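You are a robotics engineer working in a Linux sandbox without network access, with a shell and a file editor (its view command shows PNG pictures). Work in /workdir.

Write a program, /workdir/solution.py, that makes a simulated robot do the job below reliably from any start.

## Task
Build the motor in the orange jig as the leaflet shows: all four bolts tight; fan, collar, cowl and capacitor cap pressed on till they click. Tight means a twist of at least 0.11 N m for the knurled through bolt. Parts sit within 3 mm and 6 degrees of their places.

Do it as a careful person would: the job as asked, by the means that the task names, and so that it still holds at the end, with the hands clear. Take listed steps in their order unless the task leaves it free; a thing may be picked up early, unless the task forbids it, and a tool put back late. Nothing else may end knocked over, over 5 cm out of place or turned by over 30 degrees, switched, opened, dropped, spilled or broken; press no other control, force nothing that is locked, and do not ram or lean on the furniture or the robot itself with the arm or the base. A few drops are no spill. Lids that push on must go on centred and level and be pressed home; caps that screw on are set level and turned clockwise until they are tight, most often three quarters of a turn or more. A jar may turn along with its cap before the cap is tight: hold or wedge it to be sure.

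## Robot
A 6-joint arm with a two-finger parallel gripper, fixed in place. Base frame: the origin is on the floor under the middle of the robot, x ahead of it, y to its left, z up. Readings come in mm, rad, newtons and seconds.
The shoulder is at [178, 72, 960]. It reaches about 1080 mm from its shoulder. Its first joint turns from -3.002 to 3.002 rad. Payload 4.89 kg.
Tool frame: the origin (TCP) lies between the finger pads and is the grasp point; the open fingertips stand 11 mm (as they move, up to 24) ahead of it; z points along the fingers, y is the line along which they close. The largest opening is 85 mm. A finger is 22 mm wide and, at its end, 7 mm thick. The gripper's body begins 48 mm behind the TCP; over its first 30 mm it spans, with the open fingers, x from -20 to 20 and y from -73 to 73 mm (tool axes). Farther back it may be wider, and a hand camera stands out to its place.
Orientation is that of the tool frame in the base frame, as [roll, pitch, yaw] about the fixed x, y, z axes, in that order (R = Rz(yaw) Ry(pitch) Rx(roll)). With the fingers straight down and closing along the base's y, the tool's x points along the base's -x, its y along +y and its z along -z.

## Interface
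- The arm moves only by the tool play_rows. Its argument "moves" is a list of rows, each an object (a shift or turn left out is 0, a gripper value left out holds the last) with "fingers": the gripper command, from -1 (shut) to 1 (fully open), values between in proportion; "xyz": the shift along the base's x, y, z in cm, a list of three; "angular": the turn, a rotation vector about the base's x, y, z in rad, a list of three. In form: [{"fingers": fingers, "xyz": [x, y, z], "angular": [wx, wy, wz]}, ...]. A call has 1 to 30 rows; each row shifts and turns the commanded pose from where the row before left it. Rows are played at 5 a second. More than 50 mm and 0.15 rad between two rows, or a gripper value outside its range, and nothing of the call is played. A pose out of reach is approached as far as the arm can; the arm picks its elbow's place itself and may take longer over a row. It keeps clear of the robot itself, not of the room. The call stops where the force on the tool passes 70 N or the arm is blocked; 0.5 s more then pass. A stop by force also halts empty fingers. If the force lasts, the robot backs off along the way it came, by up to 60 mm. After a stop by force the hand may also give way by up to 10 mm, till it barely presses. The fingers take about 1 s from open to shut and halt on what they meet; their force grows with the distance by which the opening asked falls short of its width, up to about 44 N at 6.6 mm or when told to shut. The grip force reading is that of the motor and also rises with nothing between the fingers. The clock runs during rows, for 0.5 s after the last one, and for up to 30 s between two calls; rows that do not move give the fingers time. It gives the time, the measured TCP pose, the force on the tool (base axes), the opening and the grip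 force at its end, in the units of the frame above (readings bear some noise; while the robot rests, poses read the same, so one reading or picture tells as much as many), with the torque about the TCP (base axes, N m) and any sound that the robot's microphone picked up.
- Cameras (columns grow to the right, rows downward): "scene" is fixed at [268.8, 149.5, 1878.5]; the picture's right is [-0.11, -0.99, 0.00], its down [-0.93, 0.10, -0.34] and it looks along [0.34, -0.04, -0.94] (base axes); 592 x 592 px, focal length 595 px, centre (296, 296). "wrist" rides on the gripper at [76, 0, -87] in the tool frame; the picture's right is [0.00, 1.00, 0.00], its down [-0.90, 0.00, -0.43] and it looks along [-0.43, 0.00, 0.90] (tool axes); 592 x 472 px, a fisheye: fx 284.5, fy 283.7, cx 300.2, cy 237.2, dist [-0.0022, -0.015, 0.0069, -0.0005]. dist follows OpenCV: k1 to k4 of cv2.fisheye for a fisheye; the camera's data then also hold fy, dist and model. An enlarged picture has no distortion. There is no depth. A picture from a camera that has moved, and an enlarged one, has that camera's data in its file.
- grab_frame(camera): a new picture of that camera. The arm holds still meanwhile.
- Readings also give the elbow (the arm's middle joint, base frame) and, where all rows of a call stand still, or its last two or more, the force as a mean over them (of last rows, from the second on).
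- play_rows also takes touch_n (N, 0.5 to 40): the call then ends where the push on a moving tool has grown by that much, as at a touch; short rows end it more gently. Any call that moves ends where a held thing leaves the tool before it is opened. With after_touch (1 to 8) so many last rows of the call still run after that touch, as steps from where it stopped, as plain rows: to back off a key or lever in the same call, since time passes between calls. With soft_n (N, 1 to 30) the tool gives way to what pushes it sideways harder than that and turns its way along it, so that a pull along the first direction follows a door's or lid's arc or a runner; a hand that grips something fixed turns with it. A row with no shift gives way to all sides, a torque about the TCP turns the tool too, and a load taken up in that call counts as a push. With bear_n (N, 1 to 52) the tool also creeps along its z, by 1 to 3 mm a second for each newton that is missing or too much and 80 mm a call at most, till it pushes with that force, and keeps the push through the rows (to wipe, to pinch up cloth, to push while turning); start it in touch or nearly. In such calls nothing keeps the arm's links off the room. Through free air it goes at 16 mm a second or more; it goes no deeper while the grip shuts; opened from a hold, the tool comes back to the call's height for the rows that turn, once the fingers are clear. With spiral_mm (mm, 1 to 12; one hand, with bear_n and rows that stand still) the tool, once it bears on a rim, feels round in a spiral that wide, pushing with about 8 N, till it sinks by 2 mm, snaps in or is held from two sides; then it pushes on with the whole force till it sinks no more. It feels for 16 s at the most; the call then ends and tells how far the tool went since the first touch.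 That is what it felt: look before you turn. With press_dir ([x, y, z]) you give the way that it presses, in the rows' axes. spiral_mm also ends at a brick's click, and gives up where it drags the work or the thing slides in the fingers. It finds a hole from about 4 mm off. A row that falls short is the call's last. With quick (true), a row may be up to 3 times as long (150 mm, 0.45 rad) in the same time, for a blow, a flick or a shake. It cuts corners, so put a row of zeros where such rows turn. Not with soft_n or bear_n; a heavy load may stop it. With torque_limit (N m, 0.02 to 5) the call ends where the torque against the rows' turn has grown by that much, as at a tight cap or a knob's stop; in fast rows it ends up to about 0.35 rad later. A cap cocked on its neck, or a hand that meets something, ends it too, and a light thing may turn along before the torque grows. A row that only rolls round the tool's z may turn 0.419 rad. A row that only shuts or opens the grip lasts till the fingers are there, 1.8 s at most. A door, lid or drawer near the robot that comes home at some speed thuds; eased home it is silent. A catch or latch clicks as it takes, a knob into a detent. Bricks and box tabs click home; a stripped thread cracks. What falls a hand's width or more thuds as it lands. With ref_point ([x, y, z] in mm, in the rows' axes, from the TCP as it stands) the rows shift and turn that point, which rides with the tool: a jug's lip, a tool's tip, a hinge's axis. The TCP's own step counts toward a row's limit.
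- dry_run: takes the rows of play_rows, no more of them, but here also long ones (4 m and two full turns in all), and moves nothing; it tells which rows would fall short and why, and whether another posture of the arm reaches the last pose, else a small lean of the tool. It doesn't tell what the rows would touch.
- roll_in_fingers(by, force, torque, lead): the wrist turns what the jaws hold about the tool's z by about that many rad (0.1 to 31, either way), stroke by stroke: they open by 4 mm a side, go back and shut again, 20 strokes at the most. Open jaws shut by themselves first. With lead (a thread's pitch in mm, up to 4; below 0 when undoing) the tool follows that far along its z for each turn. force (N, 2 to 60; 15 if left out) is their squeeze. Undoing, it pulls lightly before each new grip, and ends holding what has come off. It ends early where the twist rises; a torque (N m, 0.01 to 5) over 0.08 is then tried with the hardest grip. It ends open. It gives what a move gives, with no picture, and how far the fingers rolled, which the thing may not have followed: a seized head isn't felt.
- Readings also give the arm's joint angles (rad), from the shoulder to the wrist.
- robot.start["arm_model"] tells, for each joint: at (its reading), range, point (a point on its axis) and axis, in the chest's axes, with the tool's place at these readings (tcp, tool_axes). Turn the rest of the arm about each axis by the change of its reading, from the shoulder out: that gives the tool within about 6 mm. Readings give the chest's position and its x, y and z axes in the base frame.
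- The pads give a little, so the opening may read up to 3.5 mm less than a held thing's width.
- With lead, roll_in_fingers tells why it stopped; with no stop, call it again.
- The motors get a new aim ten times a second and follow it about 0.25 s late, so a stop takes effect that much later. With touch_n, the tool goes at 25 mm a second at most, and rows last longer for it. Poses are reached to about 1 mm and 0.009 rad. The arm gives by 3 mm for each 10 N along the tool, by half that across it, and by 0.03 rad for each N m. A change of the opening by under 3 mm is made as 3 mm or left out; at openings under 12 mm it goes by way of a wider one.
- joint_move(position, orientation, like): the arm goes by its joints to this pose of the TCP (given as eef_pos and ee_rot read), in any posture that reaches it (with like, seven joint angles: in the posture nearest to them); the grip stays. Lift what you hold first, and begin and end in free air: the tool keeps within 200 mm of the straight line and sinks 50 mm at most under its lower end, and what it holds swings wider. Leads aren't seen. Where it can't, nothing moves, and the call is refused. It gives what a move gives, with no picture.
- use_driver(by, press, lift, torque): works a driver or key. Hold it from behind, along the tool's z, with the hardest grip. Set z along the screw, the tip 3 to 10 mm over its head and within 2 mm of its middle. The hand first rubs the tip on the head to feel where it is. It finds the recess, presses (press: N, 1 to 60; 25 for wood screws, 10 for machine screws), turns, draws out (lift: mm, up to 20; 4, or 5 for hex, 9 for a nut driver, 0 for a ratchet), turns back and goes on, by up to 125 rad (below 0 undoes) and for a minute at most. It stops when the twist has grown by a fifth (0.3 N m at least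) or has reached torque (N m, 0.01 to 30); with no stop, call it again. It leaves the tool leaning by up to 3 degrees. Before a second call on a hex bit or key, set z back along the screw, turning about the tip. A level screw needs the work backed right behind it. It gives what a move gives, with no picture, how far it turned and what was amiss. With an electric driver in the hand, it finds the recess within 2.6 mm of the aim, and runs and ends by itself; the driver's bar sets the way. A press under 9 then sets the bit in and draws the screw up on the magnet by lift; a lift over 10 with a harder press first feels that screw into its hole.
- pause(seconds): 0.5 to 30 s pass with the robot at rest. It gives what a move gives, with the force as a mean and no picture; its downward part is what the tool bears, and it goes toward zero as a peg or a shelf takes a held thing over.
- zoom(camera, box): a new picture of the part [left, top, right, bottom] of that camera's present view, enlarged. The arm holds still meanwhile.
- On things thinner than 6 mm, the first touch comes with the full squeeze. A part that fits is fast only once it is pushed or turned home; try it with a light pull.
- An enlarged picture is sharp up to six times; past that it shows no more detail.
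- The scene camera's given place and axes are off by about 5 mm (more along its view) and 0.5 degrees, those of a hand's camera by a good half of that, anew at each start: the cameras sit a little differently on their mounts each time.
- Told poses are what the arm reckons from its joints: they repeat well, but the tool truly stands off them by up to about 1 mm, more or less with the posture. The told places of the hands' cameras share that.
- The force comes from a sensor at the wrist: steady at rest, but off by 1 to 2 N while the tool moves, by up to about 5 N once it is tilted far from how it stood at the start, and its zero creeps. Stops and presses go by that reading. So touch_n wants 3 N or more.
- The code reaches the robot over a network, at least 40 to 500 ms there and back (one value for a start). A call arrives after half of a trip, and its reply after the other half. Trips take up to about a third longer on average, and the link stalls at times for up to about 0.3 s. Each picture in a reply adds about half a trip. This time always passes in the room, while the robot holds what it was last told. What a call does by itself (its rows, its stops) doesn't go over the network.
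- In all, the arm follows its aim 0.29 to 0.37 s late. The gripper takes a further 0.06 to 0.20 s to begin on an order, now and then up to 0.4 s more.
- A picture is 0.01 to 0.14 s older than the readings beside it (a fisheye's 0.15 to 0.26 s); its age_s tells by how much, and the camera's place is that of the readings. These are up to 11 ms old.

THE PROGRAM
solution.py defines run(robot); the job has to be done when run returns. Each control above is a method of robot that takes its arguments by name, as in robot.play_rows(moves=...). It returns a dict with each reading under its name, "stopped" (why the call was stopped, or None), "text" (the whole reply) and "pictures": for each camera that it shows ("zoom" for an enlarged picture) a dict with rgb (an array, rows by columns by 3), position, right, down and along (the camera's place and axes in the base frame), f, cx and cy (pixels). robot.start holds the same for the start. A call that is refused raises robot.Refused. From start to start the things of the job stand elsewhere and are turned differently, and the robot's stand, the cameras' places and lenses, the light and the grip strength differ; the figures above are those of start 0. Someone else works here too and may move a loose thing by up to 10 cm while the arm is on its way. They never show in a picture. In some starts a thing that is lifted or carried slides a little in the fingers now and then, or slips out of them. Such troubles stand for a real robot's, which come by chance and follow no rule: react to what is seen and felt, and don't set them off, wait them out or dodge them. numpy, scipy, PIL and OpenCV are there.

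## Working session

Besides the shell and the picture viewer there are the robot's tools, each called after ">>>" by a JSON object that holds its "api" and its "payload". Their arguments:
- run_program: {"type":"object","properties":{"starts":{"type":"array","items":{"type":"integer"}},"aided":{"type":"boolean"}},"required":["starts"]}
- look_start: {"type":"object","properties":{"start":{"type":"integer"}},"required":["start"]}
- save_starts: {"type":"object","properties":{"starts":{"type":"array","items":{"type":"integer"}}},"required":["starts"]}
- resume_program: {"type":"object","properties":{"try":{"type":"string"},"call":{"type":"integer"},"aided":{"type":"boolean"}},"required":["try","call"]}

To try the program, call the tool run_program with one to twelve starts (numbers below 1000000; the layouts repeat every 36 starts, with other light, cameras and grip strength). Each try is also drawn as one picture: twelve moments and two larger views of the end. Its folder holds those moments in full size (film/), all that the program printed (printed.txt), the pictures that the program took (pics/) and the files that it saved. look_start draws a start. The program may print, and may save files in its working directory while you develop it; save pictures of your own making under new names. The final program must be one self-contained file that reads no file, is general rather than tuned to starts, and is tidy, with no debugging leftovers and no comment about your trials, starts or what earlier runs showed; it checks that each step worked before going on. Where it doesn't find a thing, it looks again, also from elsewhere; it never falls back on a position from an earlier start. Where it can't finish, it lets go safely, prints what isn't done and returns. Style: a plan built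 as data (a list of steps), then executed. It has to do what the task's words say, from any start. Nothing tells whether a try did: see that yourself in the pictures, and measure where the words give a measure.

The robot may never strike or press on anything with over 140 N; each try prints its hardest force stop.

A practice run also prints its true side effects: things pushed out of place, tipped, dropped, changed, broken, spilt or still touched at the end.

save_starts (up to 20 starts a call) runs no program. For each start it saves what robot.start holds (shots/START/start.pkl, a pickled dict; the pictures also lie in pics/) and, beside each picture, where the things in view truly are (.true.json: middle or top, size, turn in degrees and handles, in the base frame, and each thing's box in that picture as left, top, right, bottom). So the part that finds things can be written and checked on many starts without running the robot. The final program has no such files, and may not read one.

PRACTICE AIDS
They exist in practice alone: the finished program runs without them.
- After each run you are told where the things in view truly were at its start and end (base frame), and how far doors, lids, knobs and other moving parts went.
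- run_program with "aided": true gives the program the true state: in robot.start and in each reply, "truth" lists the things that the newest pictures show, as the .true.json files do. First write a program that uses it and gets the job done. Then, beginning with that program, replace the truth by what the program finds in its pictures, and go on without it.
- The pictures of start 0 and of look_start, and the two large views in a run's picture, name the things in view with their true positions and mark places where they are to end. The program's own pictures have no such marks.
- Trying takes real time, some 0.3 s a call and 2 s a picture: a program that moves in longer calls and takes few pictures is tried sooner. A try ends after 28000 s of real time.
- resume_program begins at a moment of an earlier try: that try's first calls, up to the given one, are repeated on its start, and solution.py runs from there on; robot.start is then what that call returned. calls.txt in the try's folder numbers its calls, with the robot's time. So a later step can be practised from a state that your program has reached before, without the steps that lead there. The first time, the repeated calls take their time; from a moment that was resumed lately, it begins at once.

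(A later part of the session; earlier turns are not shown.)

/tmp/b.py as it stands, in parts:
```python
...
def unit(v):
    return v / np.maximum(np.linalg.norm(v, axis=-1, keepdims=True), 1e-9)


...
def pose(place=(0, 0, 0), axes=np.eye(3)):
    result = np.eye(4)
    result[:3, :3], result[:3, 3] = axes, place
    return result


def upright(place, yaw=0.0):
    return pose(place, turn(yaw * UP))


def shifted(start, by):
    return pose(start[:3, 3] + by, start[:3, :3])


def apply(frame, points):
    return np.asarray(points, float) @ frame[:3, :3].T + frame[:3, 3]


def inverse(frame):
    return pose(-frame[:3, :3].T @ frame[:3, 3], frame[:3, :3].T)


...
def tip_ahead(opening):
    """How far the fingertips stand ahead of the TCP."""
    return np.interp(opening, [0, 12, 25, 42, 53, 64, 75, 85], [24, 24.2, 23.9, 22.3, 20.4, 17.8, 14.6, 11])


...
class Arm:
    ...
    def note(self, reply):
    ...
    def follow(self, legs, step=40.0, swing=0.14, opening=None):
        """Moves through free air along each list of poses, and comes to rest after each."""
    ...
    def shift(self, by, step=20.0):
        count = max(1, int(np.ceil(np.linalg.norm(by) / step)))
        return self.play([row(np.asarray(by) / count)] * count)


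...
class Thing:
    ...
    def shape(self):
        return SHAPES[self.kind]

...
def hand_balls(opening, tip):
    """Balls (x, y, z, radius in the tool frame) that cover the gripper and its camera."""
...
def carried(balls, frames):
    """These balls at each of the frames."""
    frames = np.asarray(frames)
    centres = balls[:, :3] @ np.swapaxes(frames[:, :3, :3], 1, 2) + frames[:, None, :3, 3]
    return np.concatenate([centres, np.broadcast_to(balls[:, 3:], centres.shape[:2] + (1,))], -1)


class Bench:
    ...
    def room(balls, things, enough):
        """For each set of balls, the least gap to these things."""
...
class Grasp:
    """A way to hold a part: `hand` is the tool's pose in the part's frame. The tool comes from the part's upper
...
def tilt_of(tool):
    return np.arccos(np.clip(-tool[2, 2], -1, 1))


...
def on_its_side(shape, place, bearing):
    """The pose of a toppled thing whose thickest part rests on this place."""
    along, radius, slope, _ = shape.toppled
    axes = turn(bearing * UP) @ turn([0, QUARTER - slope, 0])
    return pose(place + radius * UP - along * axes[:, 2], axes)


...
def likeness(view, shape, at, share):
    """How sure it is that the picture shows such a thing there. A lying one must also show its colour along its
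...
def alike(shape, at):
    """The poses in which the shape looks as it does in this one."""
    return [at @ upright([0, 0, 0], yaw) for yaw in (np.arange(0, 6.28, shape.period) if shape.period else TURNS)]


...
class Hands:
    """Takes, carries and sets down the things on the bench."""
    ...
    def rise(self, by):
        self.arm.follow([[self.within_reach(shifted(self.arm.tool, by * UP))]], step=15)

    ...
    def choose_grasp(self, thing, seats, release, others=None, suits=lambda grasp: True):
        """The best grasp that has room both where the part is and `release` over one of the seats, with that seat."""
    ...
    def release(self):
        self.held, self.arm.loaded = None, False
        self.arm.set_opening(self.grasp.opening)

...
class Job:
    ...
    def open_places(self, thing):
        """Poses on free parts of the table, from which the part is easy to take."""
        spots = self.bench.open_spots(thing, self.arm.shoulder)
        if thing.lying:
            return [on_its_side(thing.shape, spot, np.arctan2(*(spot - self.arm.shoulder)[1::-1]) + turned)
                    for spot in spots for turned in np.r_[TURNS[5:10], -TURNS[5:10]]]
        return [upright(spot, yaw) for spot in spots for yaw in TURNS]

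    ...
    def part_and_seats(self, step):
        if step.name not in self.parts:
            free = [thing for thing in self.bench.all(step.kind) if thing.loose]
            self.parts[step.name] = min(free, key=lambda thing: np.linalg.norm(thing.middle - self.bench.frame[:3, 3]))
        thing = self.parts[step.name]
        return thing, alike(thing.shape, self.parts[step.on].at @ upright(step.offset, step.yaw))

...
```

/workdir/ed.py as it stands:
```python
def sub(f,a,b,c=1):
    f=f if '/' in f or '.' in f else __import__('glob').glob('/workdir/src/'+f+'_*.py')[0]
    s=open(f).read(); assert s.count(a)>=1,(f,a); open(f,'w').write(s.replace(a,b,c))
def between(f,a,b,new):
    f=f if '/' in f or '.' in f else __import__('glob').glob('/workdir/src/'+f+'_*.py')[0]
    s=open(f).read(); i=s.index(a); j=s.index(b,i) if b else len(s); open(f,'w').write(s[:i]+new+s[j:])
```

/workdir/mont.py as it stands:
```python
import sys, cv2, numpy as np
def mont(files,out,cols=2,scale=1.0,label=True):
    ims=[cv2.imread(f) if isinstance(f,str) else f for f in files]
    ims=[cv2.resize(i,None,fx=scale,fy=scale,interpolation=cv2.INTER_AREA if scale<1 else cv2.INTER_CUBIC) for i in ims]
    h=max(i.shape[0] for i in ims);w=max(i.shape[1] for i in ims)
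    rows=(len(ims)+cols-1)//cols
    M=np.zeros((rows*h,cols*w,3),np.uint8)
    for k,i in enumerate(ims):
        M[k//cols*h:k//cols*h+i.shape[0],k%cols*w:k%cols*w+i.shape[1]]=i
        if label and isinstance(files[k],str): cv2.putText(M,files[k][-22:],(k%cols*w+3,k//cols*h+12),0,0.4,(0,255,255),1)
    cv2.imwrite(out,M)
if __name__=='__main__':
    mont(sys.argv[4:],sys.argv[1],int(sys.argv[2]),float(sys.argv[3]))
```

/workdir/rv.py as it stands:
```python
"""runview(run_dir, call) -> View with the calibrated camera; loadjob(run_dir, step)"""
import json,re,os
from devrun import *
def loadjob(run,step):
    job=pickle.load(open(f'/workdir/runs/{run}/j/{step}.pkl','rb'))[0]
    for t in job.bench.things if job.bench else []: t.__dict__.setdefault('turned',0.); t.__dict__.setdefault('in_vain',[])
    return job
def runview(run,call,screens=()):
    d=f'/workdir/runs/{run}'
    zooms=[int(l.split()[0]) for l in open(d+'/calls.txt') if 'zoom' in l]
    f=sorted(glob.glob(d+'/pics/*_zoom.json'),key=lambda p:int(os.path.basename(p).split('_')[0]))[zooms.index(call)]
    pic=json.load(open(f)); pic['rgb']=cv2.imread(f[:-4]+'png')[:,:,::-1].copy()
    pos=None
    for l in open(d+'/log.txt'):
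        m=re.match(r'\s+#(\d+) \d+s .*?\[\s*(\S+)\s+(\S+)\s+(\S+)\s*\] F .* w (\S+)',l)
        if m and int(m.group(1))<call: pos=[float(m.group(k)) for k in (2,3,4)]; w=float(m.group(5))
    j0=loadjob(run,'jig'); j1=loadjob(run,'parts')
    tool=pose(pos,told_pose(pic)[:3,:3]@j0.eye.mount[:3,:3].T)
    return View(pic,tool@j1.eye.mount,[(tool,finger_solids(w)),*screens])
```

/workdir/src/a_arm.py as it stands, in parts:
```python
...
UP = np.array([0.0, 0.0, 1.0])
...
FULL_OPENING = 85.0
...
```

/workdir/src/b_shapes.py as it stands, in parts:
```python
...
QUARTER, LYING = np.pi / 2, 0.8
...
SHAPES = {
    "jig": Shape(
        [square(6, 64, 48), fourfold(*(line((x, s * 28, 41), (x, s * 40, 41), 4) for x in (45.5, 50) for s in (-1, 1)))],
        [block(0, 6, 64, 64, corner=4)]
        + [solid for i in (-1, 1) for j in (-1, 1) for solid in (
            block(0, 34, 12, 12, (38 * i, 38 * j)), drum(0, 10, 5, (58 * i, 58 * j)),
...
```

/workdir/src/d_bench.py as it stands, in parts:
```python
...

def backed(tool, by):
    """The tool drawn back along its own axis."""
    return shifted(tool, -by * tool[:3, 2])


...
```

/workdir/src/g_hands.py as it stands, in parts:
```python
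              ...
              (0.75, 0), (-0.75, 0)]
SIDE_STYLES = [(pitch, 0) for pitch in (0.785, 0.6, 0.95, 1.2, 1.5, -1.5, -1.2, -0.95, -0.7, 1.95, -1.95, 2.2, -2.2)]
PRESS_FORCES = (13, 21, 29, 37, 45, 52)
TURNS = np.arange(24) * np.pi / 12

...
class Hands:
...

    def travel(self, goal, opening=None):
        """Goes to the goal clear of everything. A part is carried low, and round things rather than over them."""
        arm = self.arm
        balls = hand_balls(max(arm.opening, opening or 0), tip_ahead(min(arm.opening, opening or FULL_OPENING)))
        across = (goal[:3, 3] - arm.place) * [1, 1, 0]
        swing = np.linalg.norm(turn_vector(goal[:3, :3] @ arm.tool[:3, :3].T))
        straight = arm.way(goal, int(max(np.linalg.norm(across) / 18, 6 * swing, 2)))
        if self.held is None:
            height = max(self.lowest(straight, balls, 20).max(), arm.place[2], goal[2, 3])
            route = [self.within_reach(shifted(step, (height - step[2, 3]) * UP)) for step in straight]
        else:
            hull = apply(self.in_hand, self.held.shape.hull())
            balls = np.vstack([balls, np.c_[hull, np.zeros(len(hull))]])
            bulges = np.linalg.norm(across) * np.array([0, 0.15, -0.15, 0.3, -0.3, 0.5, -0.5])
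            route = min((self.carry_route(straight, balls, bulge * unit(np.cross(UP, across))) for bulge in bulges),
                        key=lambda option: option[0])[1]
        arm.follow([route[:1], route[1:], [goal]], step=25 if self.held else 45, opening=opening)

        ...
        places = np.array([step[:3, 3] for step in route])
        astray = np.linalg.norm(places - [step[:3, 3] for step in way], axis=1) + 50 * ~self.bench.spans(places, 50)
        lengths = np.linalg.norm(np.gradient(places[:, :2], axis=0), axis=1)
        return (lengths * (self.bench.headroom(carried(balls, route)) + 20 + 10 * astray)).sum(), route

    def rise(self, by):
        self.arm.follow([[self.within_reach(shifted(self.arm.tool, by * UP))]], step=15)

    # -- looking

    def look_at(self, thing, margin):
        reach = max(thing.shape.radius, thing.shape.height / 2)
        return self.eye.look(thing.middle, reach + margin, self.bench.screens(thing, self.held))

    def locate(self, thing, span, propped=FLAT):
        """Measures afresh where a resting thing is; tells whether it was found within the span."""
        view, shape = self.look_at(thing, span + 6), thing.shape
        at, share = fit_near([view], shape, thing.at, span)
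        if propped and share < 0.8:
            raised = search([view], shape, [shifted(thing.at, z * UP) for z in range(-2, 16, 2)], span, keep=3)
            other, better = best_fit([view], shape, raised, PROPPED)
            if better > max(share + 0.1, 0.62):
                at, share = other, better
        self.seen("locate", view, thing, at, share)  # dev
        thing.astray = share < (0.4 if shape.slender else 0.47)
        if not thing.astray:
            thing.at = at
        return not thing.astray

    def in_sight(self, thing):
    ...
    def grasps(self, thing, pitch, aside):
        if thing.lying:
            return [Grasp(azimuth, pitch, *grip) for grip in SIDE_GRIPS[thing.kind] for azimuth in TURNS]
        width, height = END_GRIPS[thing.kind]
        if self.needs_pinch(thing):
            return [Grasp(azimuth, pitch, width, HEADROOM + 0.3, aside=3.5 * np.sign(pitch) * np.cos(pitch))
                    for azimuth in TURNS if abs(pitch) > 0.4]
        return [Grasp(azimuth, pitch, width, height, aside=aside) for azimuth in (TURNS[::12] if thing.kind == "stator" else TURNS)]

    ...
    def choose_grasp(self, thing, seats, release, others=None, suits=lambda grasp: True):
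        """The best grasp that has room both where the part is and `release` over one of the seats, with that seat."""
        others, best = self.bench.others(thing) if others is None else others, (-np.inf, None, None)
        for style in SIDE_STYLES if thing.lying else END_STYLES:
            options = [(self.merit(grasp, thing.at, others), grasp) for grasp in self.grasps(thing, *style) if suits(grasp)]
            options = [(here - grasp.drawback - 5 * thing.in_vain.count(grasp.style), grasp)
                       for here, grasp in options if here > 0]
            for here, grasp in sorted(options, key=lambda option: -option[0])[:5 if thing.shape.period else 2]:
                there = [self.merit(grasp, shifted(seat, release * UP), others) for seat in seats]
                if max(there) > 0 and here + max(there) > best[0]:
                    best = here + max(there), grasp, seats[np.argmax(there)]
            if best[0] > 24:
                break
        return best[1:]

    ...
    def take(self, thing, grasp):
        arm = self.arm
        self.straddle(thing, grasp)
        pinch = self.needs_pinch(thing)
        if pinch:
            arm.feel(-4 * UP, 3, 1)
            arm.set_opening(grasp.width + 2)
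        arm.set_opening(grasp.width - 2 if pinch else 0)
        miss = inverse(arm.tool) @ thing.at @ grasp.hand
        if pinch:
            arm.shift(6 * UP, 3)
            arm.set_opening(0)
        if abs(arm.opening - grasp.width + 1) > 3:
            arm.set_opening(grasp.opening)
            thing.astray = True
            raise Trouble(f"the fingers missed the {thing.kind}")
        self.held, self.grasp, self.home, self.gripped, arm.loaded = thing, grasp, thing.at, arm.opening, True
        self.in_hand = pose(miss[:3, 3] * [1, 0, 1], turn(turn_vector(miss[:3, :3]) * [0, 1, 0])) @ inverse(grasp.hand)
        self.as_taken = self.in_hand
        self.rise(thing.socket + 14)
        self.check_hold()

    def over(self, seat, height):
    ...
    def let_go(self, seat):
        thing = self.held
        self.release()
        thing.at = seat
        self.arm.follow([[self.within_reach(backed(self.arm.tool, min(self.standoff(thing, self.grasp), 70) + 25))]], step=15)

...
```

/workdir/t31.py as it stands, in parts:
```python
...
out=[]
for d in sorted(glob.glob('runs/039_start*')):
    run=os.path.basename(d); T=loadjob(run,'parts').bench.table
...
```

```bash
cd /workdir; awk '/^== rotor at/,0' runs/040_start127/log.txt | grep -v '^ *$' | grep  "#\|^==\|^!!\|lowered\|\*\*\|grasp" | grep -v hold-loose | cut -c1-170 | head -100
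```

```text
== rotor at call 141, clock 289.0, real 349, cpu 37
   grasp rotor 0 0 7.8
      #142 294s play_  [ 758.6 -341.5  978.9] F [0.2, 0.5, 0.0] w 17.2  
   #143 locate rotor: moved [ 1.25 -0.85  0.03] [ 0.  0. -0.] share 0.86 at [ 759.7 -342.7    3.6] ERR [-0.3  0.3 -0.4] tilt 0
      #144 296s play_  [ 759.9 -342.9  933.5] F [0.5, 0.4, 0.2] w 17.2  
   #145 locate rotor: moved [-0.02  0.23  0.02] [ 0.  0. -0.] share 0.80 at [ 759.6 -342.5    3.7] ERR [-0.3  0.5 -0.3] tilt 0
      #146 300s play_ {'touch_n': 7} [ 760.  -342.8  900.5] F [0.5, 0.3, -0.2] w 17.2  
      #147 302s play_  [ 760.1 -342.8  900.6] F [0.7, 0.8, 0.0] w 7.6  
      #148 304s play_  [ 760.3 -342.7  962.2] F [0.2, 0.8, -4.7] w 7.6  
   #149 hold rotor: moved [0.02 0.16 0.02] [0.1 0.  0. ] share 0.80 at [ 759.7 -342.5   65.3] ERR [-0.1  0.5  0.3] tilt 0
      #150 310s play_  [ 671. -181.  974.] F [0.1, 0.2, -4.1] w 7.6  
   #151 hold rotor: moved [-0.08 -0.01  0.01] [0. 0. 0.] share 0.80 at [ 670.3 -180.8   77.1] ERR [-0.5  0.2  0.1] tilt 0
   #151 mark stator: moved [ 0.11  0.05 -0.  ] [ 0. -0. -0.] share 0.87 at [ 671.  -180.6   42. ] ERR [-0.  -0.1  0.1] tilt 0
      #152 312s play_  [ 670.3 -180.1  965.9] F [0.5, 0.8, -4.5] w 7.6  
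      #153 314s play_  [ 670.9 -180.8  965.5] F [0.2, 0.7, -3.9] w 7.6  
      #154 320s play_ {'touch_n': 6} [ 671.1 -180.7  906.4] F [0.4, -0.3, -2.3] w 7.6 {'stopped in row 22': "the force on the tool changed by as much as was asked; the co
   lowered 2.49 [ 1.5  -0.44] [ 0.4 -0.3 -2.3]
      #155 321s play_  [ 671.1 -180.8  906.5] F [-0.3, 0.2, 0.8] w 17.2  
      #156 323s play_  [ 670.4 -180.8  963.9] F [0.5, 0.2, -0.4] w 17.2  
   #157 locate rotor: moved [-0.84  0.13  2.31] [-0.   0.1  0. ] share 0.67 at [ 669.5 -180.3    9.3] ERR [-1.4 -0.2  2.3] tilt 0
== sleeve at call 157, clock 323.2, real 383, cpu 38
   grasp sleeve -0.75 0 16
      #158 330s play_  [ 708.2 -312.2  825. ] F [1.8, 1.1, -0.9] w 25.2  
   #159 locate sleeve: moved [ 0.24 -0.05  0.19] [ 0. -0. -0.] share 0.95 at [ 692.7 -254.1    0.2] ERR [-0.3 -0.1  0.8] tilt 0
      #160 332s play_  [ 700.2 -282.3  792.7] F [1.9, 1.3, 0.2] w 25.2  
   #161 locate sleeve: moved [-0.14 -0.05 -0.09] [-0.  0.  0.] share 0.96 at [ 692.5 -254.1    0.1] ERR [-0.5 -0.1  0.7] tilt 0
      #162 336s play_ {'touch_n': 7} [ 695.1 -264.4  773.1] F [2.2, 0.9, 0.2] w 25.2  
      #163 337s play_  [ 695.1 -264.5  773.1] F [2.2, 0.8, 0.4] w 15.6  
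      #164 339s play_  [ 695.3 -264.9  786.3] F [2.5, -0.5, -3.9] w 15.6  
   #165 hold sleeve: moved [-0.    0.   -0.05] [ 0.  -0.1  0.1] share 0.98 at [ 692.6 -254.5   13.2] ERR [-0.5 -0.6 -0.1] tilt 0
   ** moved teal motor stator [ 670. -191.  819.] (call 165) -> [ 669. -194.  824.] call 166
      #166 344s play_  [ 678.4 -185.3  953.3] F [2.0, 2.1, -1.2] w 15.6  
   #167 hold sleeve: moved [-0.06 -0.03 -0.09] [-0.  0. -0.] share 0.91 at [ 669.1 -180.   180.1] ERR [ 0.1 -0.  -0.2] tilt 0
      #168 346s play_  [ 678.7 -185.1  943.9] F [1.3, 2.7, -1.2] w 15.6  
      #169 348s play_ {'touch_n': 6} [ 679.3 -185.   938.1] F [1.2, 2.3, 0.0] w 15.6 {'stopped in row 5': "the force on the tool changed by as much as was asked; the comm
   lowered 69.95 [0.37 0.41] [1.2 2.3 0. ]
   #170 hold sleeve: moved [0.06 0.01 0.02] [-0. -0. -0.] share 0.98 at [ 670.  -179.8  165. ] ERR [-0.   0.2 -0.4] tilt 0
      #171 351s play_  [ 679.3 -185.2  944.5] F [1.8, 2.4, -1.9] w 15.6  
      #172 352s play_  [ 678.3 -186.2  944.1] F [1.4, 2.5, -2.0] w 15.6  
      #173 359s play_ {'touch_n': 6} [ 678.9 -186.7  868.3] F [1.5, 1.9, -0.4] w 15.6 {'stopped in row 27': "the force on the tool changed by as much as was asked; the co
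   lowered 0.17 [ 0.08 -1.2 ] [ 1.5  1.9 -0.4]
      #174 361s play_  [ 678.9 -186.8  868.3] F [1.7, 1.9, -1.5] w 24.4  
      #175 363s play_  [ 708.1 -203.5  905.4] F [1.3, 2.2, -1.7] w 24.4  
   #176 locate sleeve: moved [ 0.1  -1.41 -0.07] [ 0. -0.  0.] share 0.91 at [ 669.6 -181.6   94.9] ERR [-0.4 -0.6  0.6] tilt 0
== rear bearing at call 176, clock 362.9, real 445, cpu 40
   grasp bearing 0 0 30
      #177 368s play_  [ 656.3 -522.   826.2] F [-0.6, 0.3, 0.6] w 39.6  
   #178 locate bearing: moved [ 0.11 -0.36 -0.36] [0. 0. 0.] share 1.00 at [ 656.2 -521.9   -0.4] ERR [0.2 0.1 0.2] tilt 0
      #179 371s play_  [ 656.2 -522.4  779.7] F [0.9, 0.2, 0.1] w 39.6  
   #180 locate bearing: moved [-0.07 -0.34  0.1 ] [-0.  0. -0.] share 1.00 at [ 656.2 -522.3   -0.3] ERR [ 0.2 -0.3  0.3] tilt 0
      #181 373s play_ {'touch_n': 7} [ 656.  -522.3  766.2] F [0.0, 1.1, 0.5] w 39.6  
      #182 375s play_  [ 656.  -522.3  766.3] F [0.4, 1.1, 0.4] w 30.0  
      #183 377s play_  [ 655.9 -522.1  780.6] F [0.2, 0.3, -0.3] w 30.0  
   #184 hold bearing: moved [-0.1   0.03  0.02] [-0.1  0.1 -0. ] share 1.00 at [ 655.9 -522.1   14. ] ERR [-0.1 -0.1 -0.3] tilt 0
      #185 384s play_  [ 670.1 -180.   945.3] F [0.4, 0.0, 0.2] w 30.0  
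   #186 hold bearing: moved [-0.02 -0.01  0.02] [-0.1  0.1 -0. ] share 0.99 at [ 670.1 -180.1  178.7] ERR [ 0.1 -0.1 -0.6] tilt 0
      #187 386s play_  [ 668.9 -180.2  937.6] F [-0.1, 0.5, 0.2] w 30.0  
      #188 388s play_  [ 669.9 -180.3  937.5] F [-0.3, 0.8, -0.5] w 30.0  
      #189 393s play_ {'touch_n': 6} [ 670.2 -181.   880.4] F [0.0, 0.0, 0.6] w 30.0 {'stopped in row 20': "the force on the tool changed by as much as was asked; the com
   lowered -0.17 [ 0.63 -0.68] [0.  0.  0.6]
      #190 395s play_  [ 670.3 -180.   880. ] F [0.1, 0.4, -0.3] w 39.6  
      #191 397s play_  [ 669.8 -180.5  919.2] F [0.5, 0.4, -0.9] w 39.6  
   #192 locate bearing: moved [ 0.4  -1.12 -0.16] [-0.  0.  0.] share 0.94 at [ 669.9 -181.3  113.8] ERR [-0.1 -0.3  0.5] tilt 0
== washer at call 192, clock 397.0, real 487, cpu 41
   grasp washer 0 0 24
      #193 402s play_  [ 506.8 -494.1  832.3] F [0.9, 0.9, 0.0] w 32.4  
   #194 locate washer: moved [-0.31  0.54 -0.14] [0. 0. 0.] share 0.80 at [ 506.  -493.9   13.9] ERR [-0.   0.1  0. ] tilt 0
      #195 405s play_  [ 506.  -494.3  788.3] F [0.3, 0.8, -0.2] w 32.4  
   #196 locate washer: moved [ 0.15 -0.1   0.04] [ 0.  0. -0.] share 0.73 at [ 506.1 -494.    13.9] ERR [ 0.1 -0.   0.1] tilt 0
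      #197 407s play_ {'touch_n': 7} [ 505.8 -494.   775.4] F [1.1, 0.9, -0.4] w 32.4  
      #198 409s play_  [ 505.8 -494.   775.6] F [1.0, 0.8, -0.1] w 23.6  
      #199 411s play_  [ 505.9 -494.3  789.4] F [0.1, 0.6, -0.8] w 23.6  
   #200 hold washer: moved [-0.11 -0.06 -0.03] [ 0.  0. -0.] share 0.76 at [ 506.1 -494.3   27.7] ERR [ 0.1 -0.3 -0.1] tilt 0
      #201 418s play_  [ 669.8 -179.4  940.7] F [0.0, 0.1, 0.3] w 23.6  
   #202 hold washer: moved [ 0.01 -0.03 -0.07] [0. 0. 0.] share 0.75 at [ 669.9 -179.5  178.9] ERR [-0.1 -0.5  0.1] tilt 0
      #203 420s play_  [ 668.6 -180.6  932.5] F [0.5, 0.2, 0.8] w 23.6  
      #204 422s play_  [ 670.2 -179.6  933. ] F [-0.2, 0.7, -0.2] w 23.6  
      #205 424s play_  [ 669.2 -180.5  932.8] F [0.2, 0.4, 0.0] w 23.6  
      #206 428s play_ {'touch_n': 6} [ 669.3 -180.8  886.7] F [0.5, 0.9, 1.2] w 23.6 {'stopped in row 17': "the force on the tool changed by as much as was asked; the com
   lowered 1.94 [-0.16 -0.72] [0.5 0.9 1.2]
      #207 430s play_  [ 669.4 -180.7  886.7] F [0.4, 0.8, -0.1] w 33.6  
      #208 432s play_  [ 669.4 -180.7  924.1] F [-0.1, 0.7, -0.3] w 33.6  
   #209 locate washer: moved [ 0.01 -0.75  0.16] [-0.  0. -0.] share 0.79 at [ 669.6 -181.   123.2] ERR [-0.4  0.   0.3] tilt 0
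== rear shield at call 209, clock 432.1, real 536, cpu 42
   grasp rear shield 0 0 40
      #210 437s play_  [600.5 111.1 836.2] F [0.3, 0.4, 0.3] w 49.6  
   #211 locate rear shield: moved [ 0.08  0.78 -0.04] [-0.   0.1 -0.1] share 0.93 at [601.  111.3  -0.1] ERR [-0.   0.3  0.1] tilt 0
      #212 439s play_  [600.8 110.6 790.1] F [-0.1, 0.5, 0.0] w 49.6  
   #213 locate rear shield: moved [ 0.05 -0.46 -0.11] [ 0.  0. -0.] share 0.91 at [601.  110.9  -0.2] ERR [ 0.  -0.1 -0. ] tilt 0
      #214 442s play_ {'touch_n': 7} [601.1 110.8 772.7] F [0.9, 1.2, -0.1] w 49.6  
      #215 445s play_  [601.1 110.9 772.7] F [0.4, 1.0, 0.2] w 40.0  
      #216 446s play_  [600.9 110.7 786.5] F [0.5, 0.4, -2.2] w 40.0  
   #217 hold rear shield: moved [0.04 0.01 0.01] [ 0.   0.  -0.1] share 0.94 at [600.8 110.7  13.6] ERR [-0.1 -0.3 -0.2] tilt 0
      #218 453s play_  [ 670.4 -180.9  951.8] F [-0.2, 0.0, -1.7] w 40.0  
   #219 hold rear shield: moved [-0.    0.01  0.01] [ 0. -0.  0.] share 0.87 at [ 670.2 -180.8  178.9] ERR [0.3 0.2 0.1] tilt 0
      #220 455s play_  [ 671.7 -180.8  944.3] F [0.1, 0.6, -1.9] w 40.0  
      #221 457s play_  [ 670.8 -180.2  944.1] F [0.7, 0.6, -1.8] w 40.0  
      #222 462s play_ {'touch_n': 8} [ 670.7 -180.2  893.9] F [0.5, -0.1, 0.7] w 40.0 {'stopped in row 21': "the force on the tool changed by as much as was asked; the co
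   lowered 11.04 [-0.04  0.5 ] [ 0.5 -0.1  0.7]
   #223 hold rear shield: moved [ 0.01 -0.02  0.05] [-0. -0. -0.] share 0.90 at [ 670.8 -180.2  121.1] ERR [-0.2 -0.2  0.2] tilt 0
```

```bash
cd /workdir; for s in 14 3 8 10; do echo "--- $s"; awk '/^== collar/,0' runs/040_start$s/log.txt | grep "^!!\|\*\*\|size c\|grasp\|aside\|^==" | uniq | cut -c1-160 | head -24; done; python3 mont.py /tmp/m.png 4 0.6 $(ls runs/040_start14/o_*size_collar* | tail -2) $(ls runs/040_start3/o_*size_collar* | head -2)  $(ls runs/040_start8/o_*size_collar* | head -2) $(ls runs/040_start3/o_*scan_collar* | sed -n '2,3p')
```

```text
--- 14
== collar at call 260, clock 422.5, real 649, cpu 67
   grasp collar 0 0 17
   ** dropped on purpose at [536.77 563.57 163.15]
!! collar: a part slipped out of the fingers
   grasp collar 0.25 0 17
   ** dropped on purpose at [536.35 577.33 164.39]
!! collar: a part slipped out of the fingers
   #300 size collar: moved [-0.21  1.27  4.96] [1.2 2.3 6.2] share 0.69 at [688.3 555.5   8.6] ERR [ 0.7 -0.4 -0.3] tilt 90
!! collar: there is no room to take the collar
   #315 size collar: moved [-0.51  0.14 -0.01] [0.  0.  0.1] share 0.71 at [692.7 547.9   8.5] ERR [ 0.4 -0.2 -0.3] tilt 90
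!! collar: there is no room to take the collar
   #330 size collar: moved [-4.8   7.79  0.08] [   0.    -0.  -179.8] share 0.52 at [688.4 555.4   8.6] ERR [ 0.8 -0.5 -0.2] tilt 90
!! collar: there is no room to take the collar
   #340 size collar: moved [-0.44 -0.47  1.  ] [-0.5 -0.5 -0.1] share 0.50 at [688.3 555.5   8.6] ERR [ 0.7 -0.3 -0.2] tilt 90
!! collar: there is no room to take the collar
   #350 size collar: moved [ 5.05 -7.8   0.69] [  0.9  -1.1 179.6] share 0.77 at [693.1 548.    8.5] ERR [ 0.7 -0.2 -0.3] tilt 90
!! collar: there is no room to take the collar
   #360 size collar: moved [ 0.27 -0.05  0.08] [-0.  -0.  -0.5] share 0.60 at [688.2 555.7   8.6] ERR [ 0.6 -0.1 -0.2] tilt 90
!! collar: there is no room to take the collar
   #375 size collar: moved [-4.67  7.95  0.04] [  0.   -0.  179.4] share 0.67 at [688.2 555.7   8.5] ERR [ 0.6 -0.2 -0.3] tilt 90
!! collar: there is no room to take the collar
   #385 size collar: moved [ 0.1  -0.05  0.57] [-0.5 -0.5 -0.5] share 0.70 at [688.3 555.6   8.5] ERR [ 0.6 -0.2 -0.3] tilt 90
!! collar: there is no room to take the collar
!! Not done: collar, cowl, capacitor, capacitor cap, hands clear
--- 3
== collar at call 294, clock 508.9, real 708, cpu 89
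   grasp collar 0 0 17
   ** dropped on purpose at [613.71 518.9  118.08]
!! collar: a part slipped out of the fingers
   grasp collar 0 0 17
   ** dropped on purpose at [545.7  502.24 181.86]
!! collar: a part slipped out of the fingers
   #341 size collar: moved [-4.4   1.58  2.93] [21.1 24.9 14.2] share 0.09 at [431.2 261.5   2.4] ERR [-146.3 -256.4   -9.3] tilt 0
   #352 size collar: moved [ 19.08  14.58 -39.86] [-14.6  -9.8  -0.3] share 0.48 at [501.9 533.6  89.5] ERR [-76.   14.6  81.3] tilt 0
!! collar: there is no room to take the collar
   #401 size collar: moved [ 11.24  -5.69 -15.41] [  6.7 -18.8  16.4] share 0.28 at [785.8 -91.9   0.8] ERR [ 207.8 -604.9   -7.4] tilt 0
   #410 size collar: moved [-13.87   3.6   12.81] [  55.7  -43.  -165.6] share 0.28 at [876.7 -11.5  11.8] ERR [ 298.7 -530.5    3.4] tilt 0
   #419 size collar: moved [ 2.05 16.08 -4.8 ] [ 16.4  32.7 171.7] share 0.24 at [506.4 212.7   2.9] ERR [ -77.6 -306.4   -8. ] tilt 0
   #452 size collar: moved [-0.01 -2.98 -0.48] [ 40.7 -34.2   2.5] share 0.22 at [444.6 248.4   3.1] ERR [-133.5 -264.4   -5.4] tilt 0
   #474 size collar: moved [17.26 -8.53  6.69] [   3.4   11.1 -177.9] share 0.29 at [593.7 110.3   7.7] ERR [   9.8 -408.8   -3.5] tilt 0
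   #485 size collar: moved [ 11.9  -10.19  -1.91] [  8.7 -17.1   8.7] share 0.31 at [744.8 -52.5   5.2] ERR [ 166.8 -565.5   -3.1] tilt 0
   #496 size collar: moved [ 15.5  -21.98 -21.65] [  7.1 -16.5  16.2] share 0.27 at [784.  -90.2   0.2] ERR [ 206.  -603.1   -8.3] tilt 0
   #507 size collar: moved [10.12  7.95  4.55] [16.7 20.6 -2.1] share 0.31 at [964.9  75.6   5.2] ERR [ 386.9 -443.5   -3.2] tilt 0
   #519 size collar: moved [-0.22 -7.23 16.25] [22.  16.7 20.4] share 0.07 at [448.4 226.6   8.3] ERR [-129.2 -291.6   -3.5] tilt 0
   #531 size collar: moved [9.93 1.03 1.65] [24.1 20.1  8.2] share 0.10 at [319.7 396.4  10.1] ERR [-258.3 -122.    -1.9] tilt 0
   #542 size collar: moved [ 9.84 18.9  -3.57] [-10.4  -6.7   2.7] share 0.28 at [137.9 944.   -0.5] ERR [-445.8  430.7   -7.8] tilt 0
   #553 size collar: moved [ 3.97 -2.42  9.31] [-15.9 -10.    2.3] share 0.30 at [105.7 922.3   6.6] ERR [-472.3  403.3   -4.6] tilt 0
   #564 size collar: moved [5.53 3.93 3.1 ] [ 20.  -37.8  14.5] share 0.27 at [343.5 358.1  11.9] ERR [-240.5 -160.8    0.5] tilt 0
!! collar: not to be seen: collar
--- 8
== collar at call 265, clock 445.6, real 617, cpu 55
   grasp collar 0 0 17
   ** dropped on purpose at [662.11 449.27  84.35]
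!! collar: a part slipped out of the fingers
   grasp collar 0 0 17
   ** dropped on purpose at [586.11 508.79 180.51]
!! collar: a part slipped out of the fingers
   #312 size collar: moved [-2.77 17.66 14.5 ] [  9.8 -12.8  29. ] share 0.11 at [477.1 307.   17.2] ERR [-140.7 -177.3  -38. ] tilt 180
   #323 size collar: moved [12.14 13.13 12.99] [ 24.9  -5.1 -39.8] share 0.16 at [348.3 440.2   6.4] ERR [-268.6  -45.2  -49.8] tilt 180
   #353 size collar: moved [  5.01 -19.55   7.6 ] [  13.2   17.2 -178. ] share 0.31 at [763.7  -1.6   4.5] ERR [ 152.7 -480.6  -49.4] tilt 180
   #364 size collar: moved [15.21  1.   -1.47] [  28.5   11.5 -161.6] share 0.30 at [824.8 -50.5   7. ] ERR [ 207.8 -535.4  -50.1] tilt 180
   #373 size collar: moved [14.07 16.61  4.66] [ 4.5  4.7 -0. ] share 0.29 at [947.4  57.7   2.9] ERR [ 336.3 -427.2  -51.1] tilt 180
   #388 size collar: moved [ -7.59 -16.52   9.44] [-22.5 -17.3   2.3] share 0.39 at [ 65.4 871.2   0.2] ERR [-551.7  392.3  -54.2] tilt 180
   #410 size collar: moved [20.99  8.97 -2.12] [-48.5  58.4 161.3] share 0.30 at [1132.9  237.5   11.2] ERR [ 516.2 -241.7  -46.6] tilt 180
   #419 size collar: moved [ 15.61  23.95 -13.68] [-66.8  76.8 145.9] share 0.28 at [1232.4  345.3    1.7] ERR [ 620.5 -138.7  -50.4] tilt 180
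   #432 size collar: moved [10.48  0.21 13.58] [9.4 7.5 0.3] share 0.28 at [ 247.2 1060.5    8.1] ERR [-364.1  575.8  -49.8] tilt 180
   #451 size collar: moved [ 5.14 -1.66  6.83] [ 10.2 -17.4   9.2] share 0.32 at [778.4 -16.6   5.3] ERR [ 167.5 -495.6  -48.7] tilt 180
   #462 size collar: moved [ -0.32 -27.7  -13.65] [  12.9    4.9 -160.2] share 0.26 at [806.6 -49.2  21.6] ERR [ 195.7 -528.1  -32.9] tilt 180
   #484 size collar: moved [ 6.58 13.12  0.12] [-26.2 -23.7  -0.5] share 0.42 at [ 33.7 839.7  -0.7] ERR [-583.3  360.8  -55.1] tilt 180
!! collar: there is no room to take the collar
   #507 size collar: moved [  3.41 -12.62   0.79] [ 74.4 -57.5 153. ] share 0.35 at [120.4 927.1  -1.6] ERR [-496.3  447.9  -54.9] tilt 180
   #517 size collar: moved [-13.87 -17.67 -12.41] [ -34.1   60.9 -164.5] share 0.39 at [ 49.  855.2  -0.6] ERR [-568.   376.3  -54.9] tilt 180
   #537 size collar: moved [ -5.62 -15.14   6.36] [  38.8  -57.1 -166. ] share 0.43 at [857.4 -44.    5. ] ERR [ 240.4 -522.9  -51.9] tilt 180
!! collar: there is no room to take the collar
--- 10
== collar at call 261, clock 500.6, real 696, cpu 66
   grasp collar 0 0 17
   ** dropped on purpose at [481.2  548.2  153.11]
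!! collar: a part slipped out of the fingers
   grasp collar -0.5 0 17
   ** dropped on purpose at [509.44 554.38 122.59]
!! collar: a part slipped out of the fingers
   grasp collar 0.5 0 17
   ** dropped on purpose at [444.65 530.77 181.46]
!! collar: a part slipped out of the fingers
   grasp collar 0 0 17
== cowl at call 337, clock 648.8, real 852, cpu 80
   grasp cowl 0.25 0 36
   ** dropped on purpose at [336.14 704.    14.9 ]
!! cowl: a part slipped out of the fingers
   grasp cowl 0 0 36
== capacitor at call 379, clock 728.2, real 987, cpu 82
   grasp capacitor 0.25 0 25
== capacitor cap at call 396, clock 761.5, real 1024, cpu 84
   grasp cap -0.25 0 27
   ** dropped on purpose at [467.5  479.7  164.42]
!! capacitor cap: a part slipped out of the fingers
   grasp cap 0 -4.5 27
   ** dropped on purpose at [466.47 461.39 162.64]
```

View /tmp/m.png

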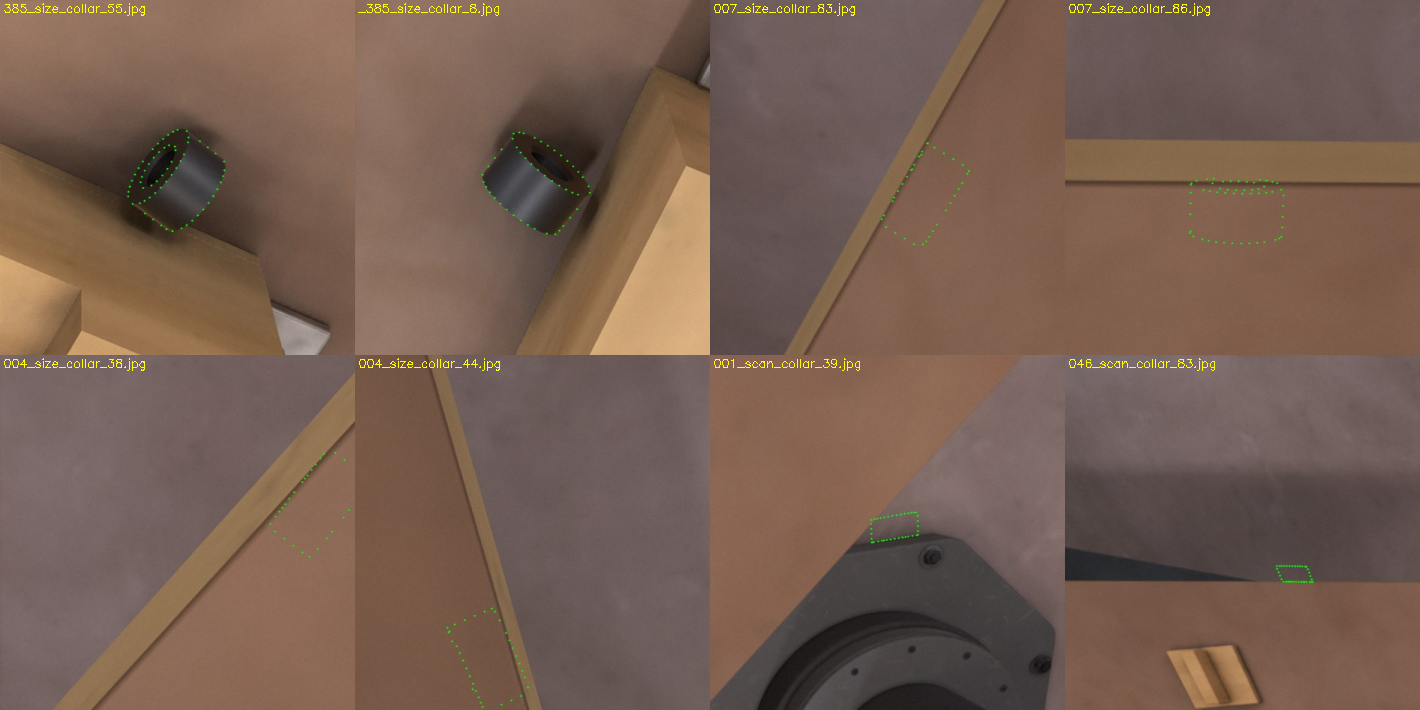

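```bash
cd /workdir; cat > /tmp/p.py <<'EOF'
import sys; sys.path.insert(0,'/workdir')
from ed import *
# way out from under overhangs
sub('g','''    def travel(self, goal, opening=None):
        """Goes to the goal clear of everything. A part is carried low, and round things rather than over them."""
        arm = self.arm
        balls = hand_balls(max(arm.opening, opening or 0), tip_ahead(min(arm.opening, opening or FULL_OPENING)))
''','''    def balls(self, opening=None):
        """Balls that cover the hand, on its way to this opening, and what it holds."""
        openings = (self.arm.opening, opening or self.arm.opening)
        hull = apply(self.in_hand, self.held.shape.hull()) if self.held else np.zeros((0, 3))
        return np.vstack([hand_balls(max(openings), tip_ahead(min(openings))), np.c_[hull, np.zeros(len(hull))]])

    def travel(self, goal, opening=None):
        """Goes to the goal clear of everything. A part is carried low, and round things rather than over them."""
        arm, balls = self.arm, self.balls(opening)
''')
sub('g','''            hull = apply(self.in_hand, self.held.shape.hull())
            balls = np.vstack([balls, np.c_[hull, np.zeros(len(hull))]])
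''','')
sub('g','''    # -- looking
''','''    def draw_out(self):
        """Draws the hand back as far as it takes to get from under what overhangs it; returns that shift."""
        tool, balls, others = self.arm.tool, self.balls(), self.bench.others(self.held)

        def gap(shift):
            way = np.vstack([np.linspace(0, shift, 7), shift + np.arange(6, 120, 6)[:, None] * UP])
            poses = [shifted(tool, step) for step in way if np.linalg.norm(step) > 5]
            return self.bench.room(carried(balls, poses), others, 3).min() - 0.02 * np.linalg.norm(shift)

        best = max((-far * unit(tool[:3, 2] * [1, 1, steep]) for far in (0, 12, 25, 40, 60) for steep in (1, 0.25)), key=gap)
        if best.any():
            self.note("drawn out", best, gap(0 * best), gap(best))  # dev
            self.arm.follow([[shifted(tool, best)]], step=10)
        return best

    # -- looking
''')
sub('g','''        self.as_taken = self.in_hand
''','''        self.as_taken = self.in_hand
        if not thing.socket:
            self.home = shifted(self.home, self.draw_out() * [1, 1, 0])
''')
sub('g','''                self.release()
        self.rise(''','''                self.release()
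        self.draw_out()
        self.rise(''')
# end-face grasps
sub('d','''def backed(tool''','''def endwise_grasp(shape, azimuth, beyond, aside, roll):
    """A grasp of a lying part by its two ends."""
    grasp = Grasp(azimuth, QUARTER, shape.height, shape.height / 2, beyond, 4.0, aside)
    grasp.hand = grasp.hand @ upright([0, 0, 0], roll) @ pose([aside, 0, 0])
    return grasp


def backed(tool''')
sub('g','''SIDE_STYLES = [(pitch, 0) for pitch in (0.785, 0.6, 0.95, 1.2, 1.5, -1.5, -1.2, -0.95, -0.7, 1.95, -1.95, 2.2, -2.2)]
''','''SIDE_STYLES = [(pitch, 0) for pitch in (0.785, 0.6, 0.95, 1.2, 1.5, -1.5, -1.2, -0.95, -0.7, 1.95, -1.95, 2.2, -2.2)]
ENDWISE_STYLES = [(QUARTER, aside) for aside in (0, 6, -6)]
''')
sub('g','''        if thing.lying:
            return [Grasp(''','''        if pitch == QUARTER:
            return [endwise_grasp(thing.shape, azimuth, share * thing.shape.radius, aside, roll) for azimuth in TURNS
                    for share in (0.65, 0.2) for roll in (QUARTER, -QUARTER) if not thing.shape.slender]
        if thing.lying:
            return [Grasp(''')
sub('g','SIDE_STYLES if thing.lying else','SIDE_STYLES + ENDWISE_STYLES if thing.lying else')
sub('h','''        thing.at = at
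        return share
''','''        thing.at = at
        return min(share, np.mean([likeness(view, shape, at, share) for view in views]))
''')
EOF
python3 /tmp/p.py; python3 - <<'EOF'
import sys; sys.path.insert(0,'/workdir/src')
from b_shapes import *
print({k:(round(s.height/s.radius,1),s.slender) for k,s in SHAPES.items()})
EOF
cat t26.py
```

```text
{'jig': (np.float64(0.5), False), 'rack': (np.float64(0.3), False), 'rest': (np.float64(0.4), False), 'leaflet': (np.float64(0.7), False), 'front shield': (np.float64(0.2), False), 'rear shield': (np.float64(0.3), False), 'stator': (np.float64(0.9), False), 'cowl': (np.float64(1.0), False), 'fan': (np.float64(0.6), False), 'rotor': (np.float64(7.8), True), 'bearing': (np.float64(0.6), False), 'washer': (np.float64(0.2), False), 'sleeve': (np.float64(2.4), False), 'collar': (np.float64(1.1), False), 'cap': (np.float64(1.1), False), 'capacitor': (np.float64(4.4), False), 'bolt': (np.float64(12.7), True)}
from rv import *
import time,glob
# grasp choice in all steps of recorded jobs
for run in sys.argv[1:]:
  for step in i_job.PLAN:
    if step.action not in('place','press','stand'): continue
    try: job=loadjob(run,step.name.replace(' ','_'))
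    except FileNotFoundError: continue
    h=job.hands; t=time.time()
    if step.action=='stand':
        thing=job.bench.one('rotor'); rack=job.bench.one('rack')
        if not thing.lying: continue
        g,s=h.choose_grasp(thing,alike(thing.shape, rack.at @ pose([0, 0, RACK_FLOOR])),25,None,lambda grasp: grasp.width > 40 and 0 < grasp.pitch < 1)
    else:
        thing,seats=job.part_and_seats(step); g,s=h.choose_grasp(thing,seats,step.release)
    print(run[4:],step.name[:12],g and (g.style,g.drawback),'%.1f'%(time.time()-t),end=' | ')
  print()
```

```bash
cd /workdir; cat > t33.py <<'EOF'
"""draw_out in all recorded steps; lying collar at the rack"""
from rv import *
import time
Hands.note=lambda self,*a: print('     ',*[np.round(x,1) if not isinstance(x,str) else x for x in a])
job=loadjob('040_start14','collar'); h=job.hands; c=job.bench.one('collar')
c.at=on_its_side(c.shape,np.array([690.7,551.7,job.bench.table]),np.arctan2(548-555.5,693-688.3))
step=[s for s in i_job.PLAN if s.name=='collar'][0]; _,seats=job.part_and_seats(step)
t=time.time(); print('direct',h.choose_grasp(c,seats,5)[0]); g,p=h.choose_grasp(c,job.open_places(c),1.0); print('aside',g and (g.style,g.width,tilt_of(c.at@g.hand)),time.time()-t)
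c.at=p; g,s=h.choose_grasp(c,seats,5); print('then',g and (g.style,g.width))
for run in sorted(glob.glob('runs/040_start1??'))+sorted(glob.glob('runs/039_start*')):
  run=run[5:]
  for step in i_job.PLAN:
    if step.action not in('place','press','stand'): continue
    try: job=loadjob(run,step.name.replace(' ','_'))
    except FileNotFoundError: continue
    h=job.hands
    if step.action=='stand':
        thing=job.bench.one('rotor'); rack=job.bench.one('rack')
        if not thing.lying: continue
        g,s=h.choose_grasp(thing,alike(thing.shape, rack.at @ pose([0, 0, RACK_FLOOR])),25,None,lambda grasp: grasp.width > 40 and 0 < grasp.pitch < 1)
    else:
        thing,seats=job.part_and_seats(step)
        if thing.socket: continue
        g,s=h.choose_grasp(thing,seats,step.release)
    if not g: continue
    h.arm.tool=thing.at@g.hand; h.arm.opening=g.width; h.held=thing; h.in_hand=inverse(g.hand); h.arm.follow=lambda *a,**k: None
    if h.draw_out().any(): print(run,step.name,g.style)
EOF
python3 t33.py
```

```text
direct None
aside ((1.5707963267948966, np.float64(4.5), 6), np.float64(9.0), np.float64(0.26179938779914974)) 1.5502095222473145
then ((0.6, 5.5, 0.0), 17)
      drawn out [-8.5  0.6  8.5] -2.3 2.8
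040_start127 rotor upright in the rack (0.785, 68, 0.0)
      drawn out [  4.4 -16.5  18.3] -11.6 2.5
040_start127 sleeve (-0.75, 8, 0)
      drawn out [-0.  0. 25.] 1.4 2.2
040_start144 front bearing (0, 3, 0)
      drawn out [-4.3 -7.4  8.4] 1.9 2.8
040_start146 capacitor cap (0.25, 3, 0)
      drawn out [ 0.  0. 25.] 1.9 2.5
040_start148 fan (0, 12.5, 0)
      drawn out [ 0.  0. 25.] 1.4 2.3
040_start156 front shield (0, 9.8, 0)
      drawn out [-0.  0. 25.] 1.6 2.3
039_start108 front bearing (0, 3, 0)
      drawn out [ 0.1 -0.1 60. ] -0.3 1.8
039_start111 stator (0, 35, 0)
      drawn out [-0.  0. 25.] 1.6 2.3
039_start113 rear shield (0, 10, 0)
```

```bash
cd /workdir; cat > /tmp/p.py <<'EOF'
import sys; sys.path.insert(0,'/workdir')
from ed import *
between('g','        def gap(shift):','        best = max((-far','''        def gap(shift):
            far = np.linalg.norm(shift)
            way = [shifted(tool, min(gone, far) * unit(shift) + max(gone - far, 0) * UP) for gone in range(6, 160, 6)]
            return self.bench.room(carried(balls, way), others, 2.5).min() - 0.02 * far

''')
EOF
python3 /tmp/p.py; python3 t33.py
```

```text
direct None
aside ((1.5707963267948966, np.float64(4.5), 6), np.float64(9.0), np.float64(0.26179938779914974)) 1.5071794986724854
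then ((0.6, 5.5, 0.0), 17)
      drawn out [-8.5  0.6  8.5] -2.3 2.3
040_start127 rotor upright in the rack (0.785, 68, 0.0)
      drawn out [  4.4 -16.5  18.3] -11.6 2.0
040_start127 sleeve (-0.75, 8, 0)
      drawn out [-4.3 -7.4  8.4] 1.9 2.3
040_start146 capacitor cap (0.25, 3, 0)
```

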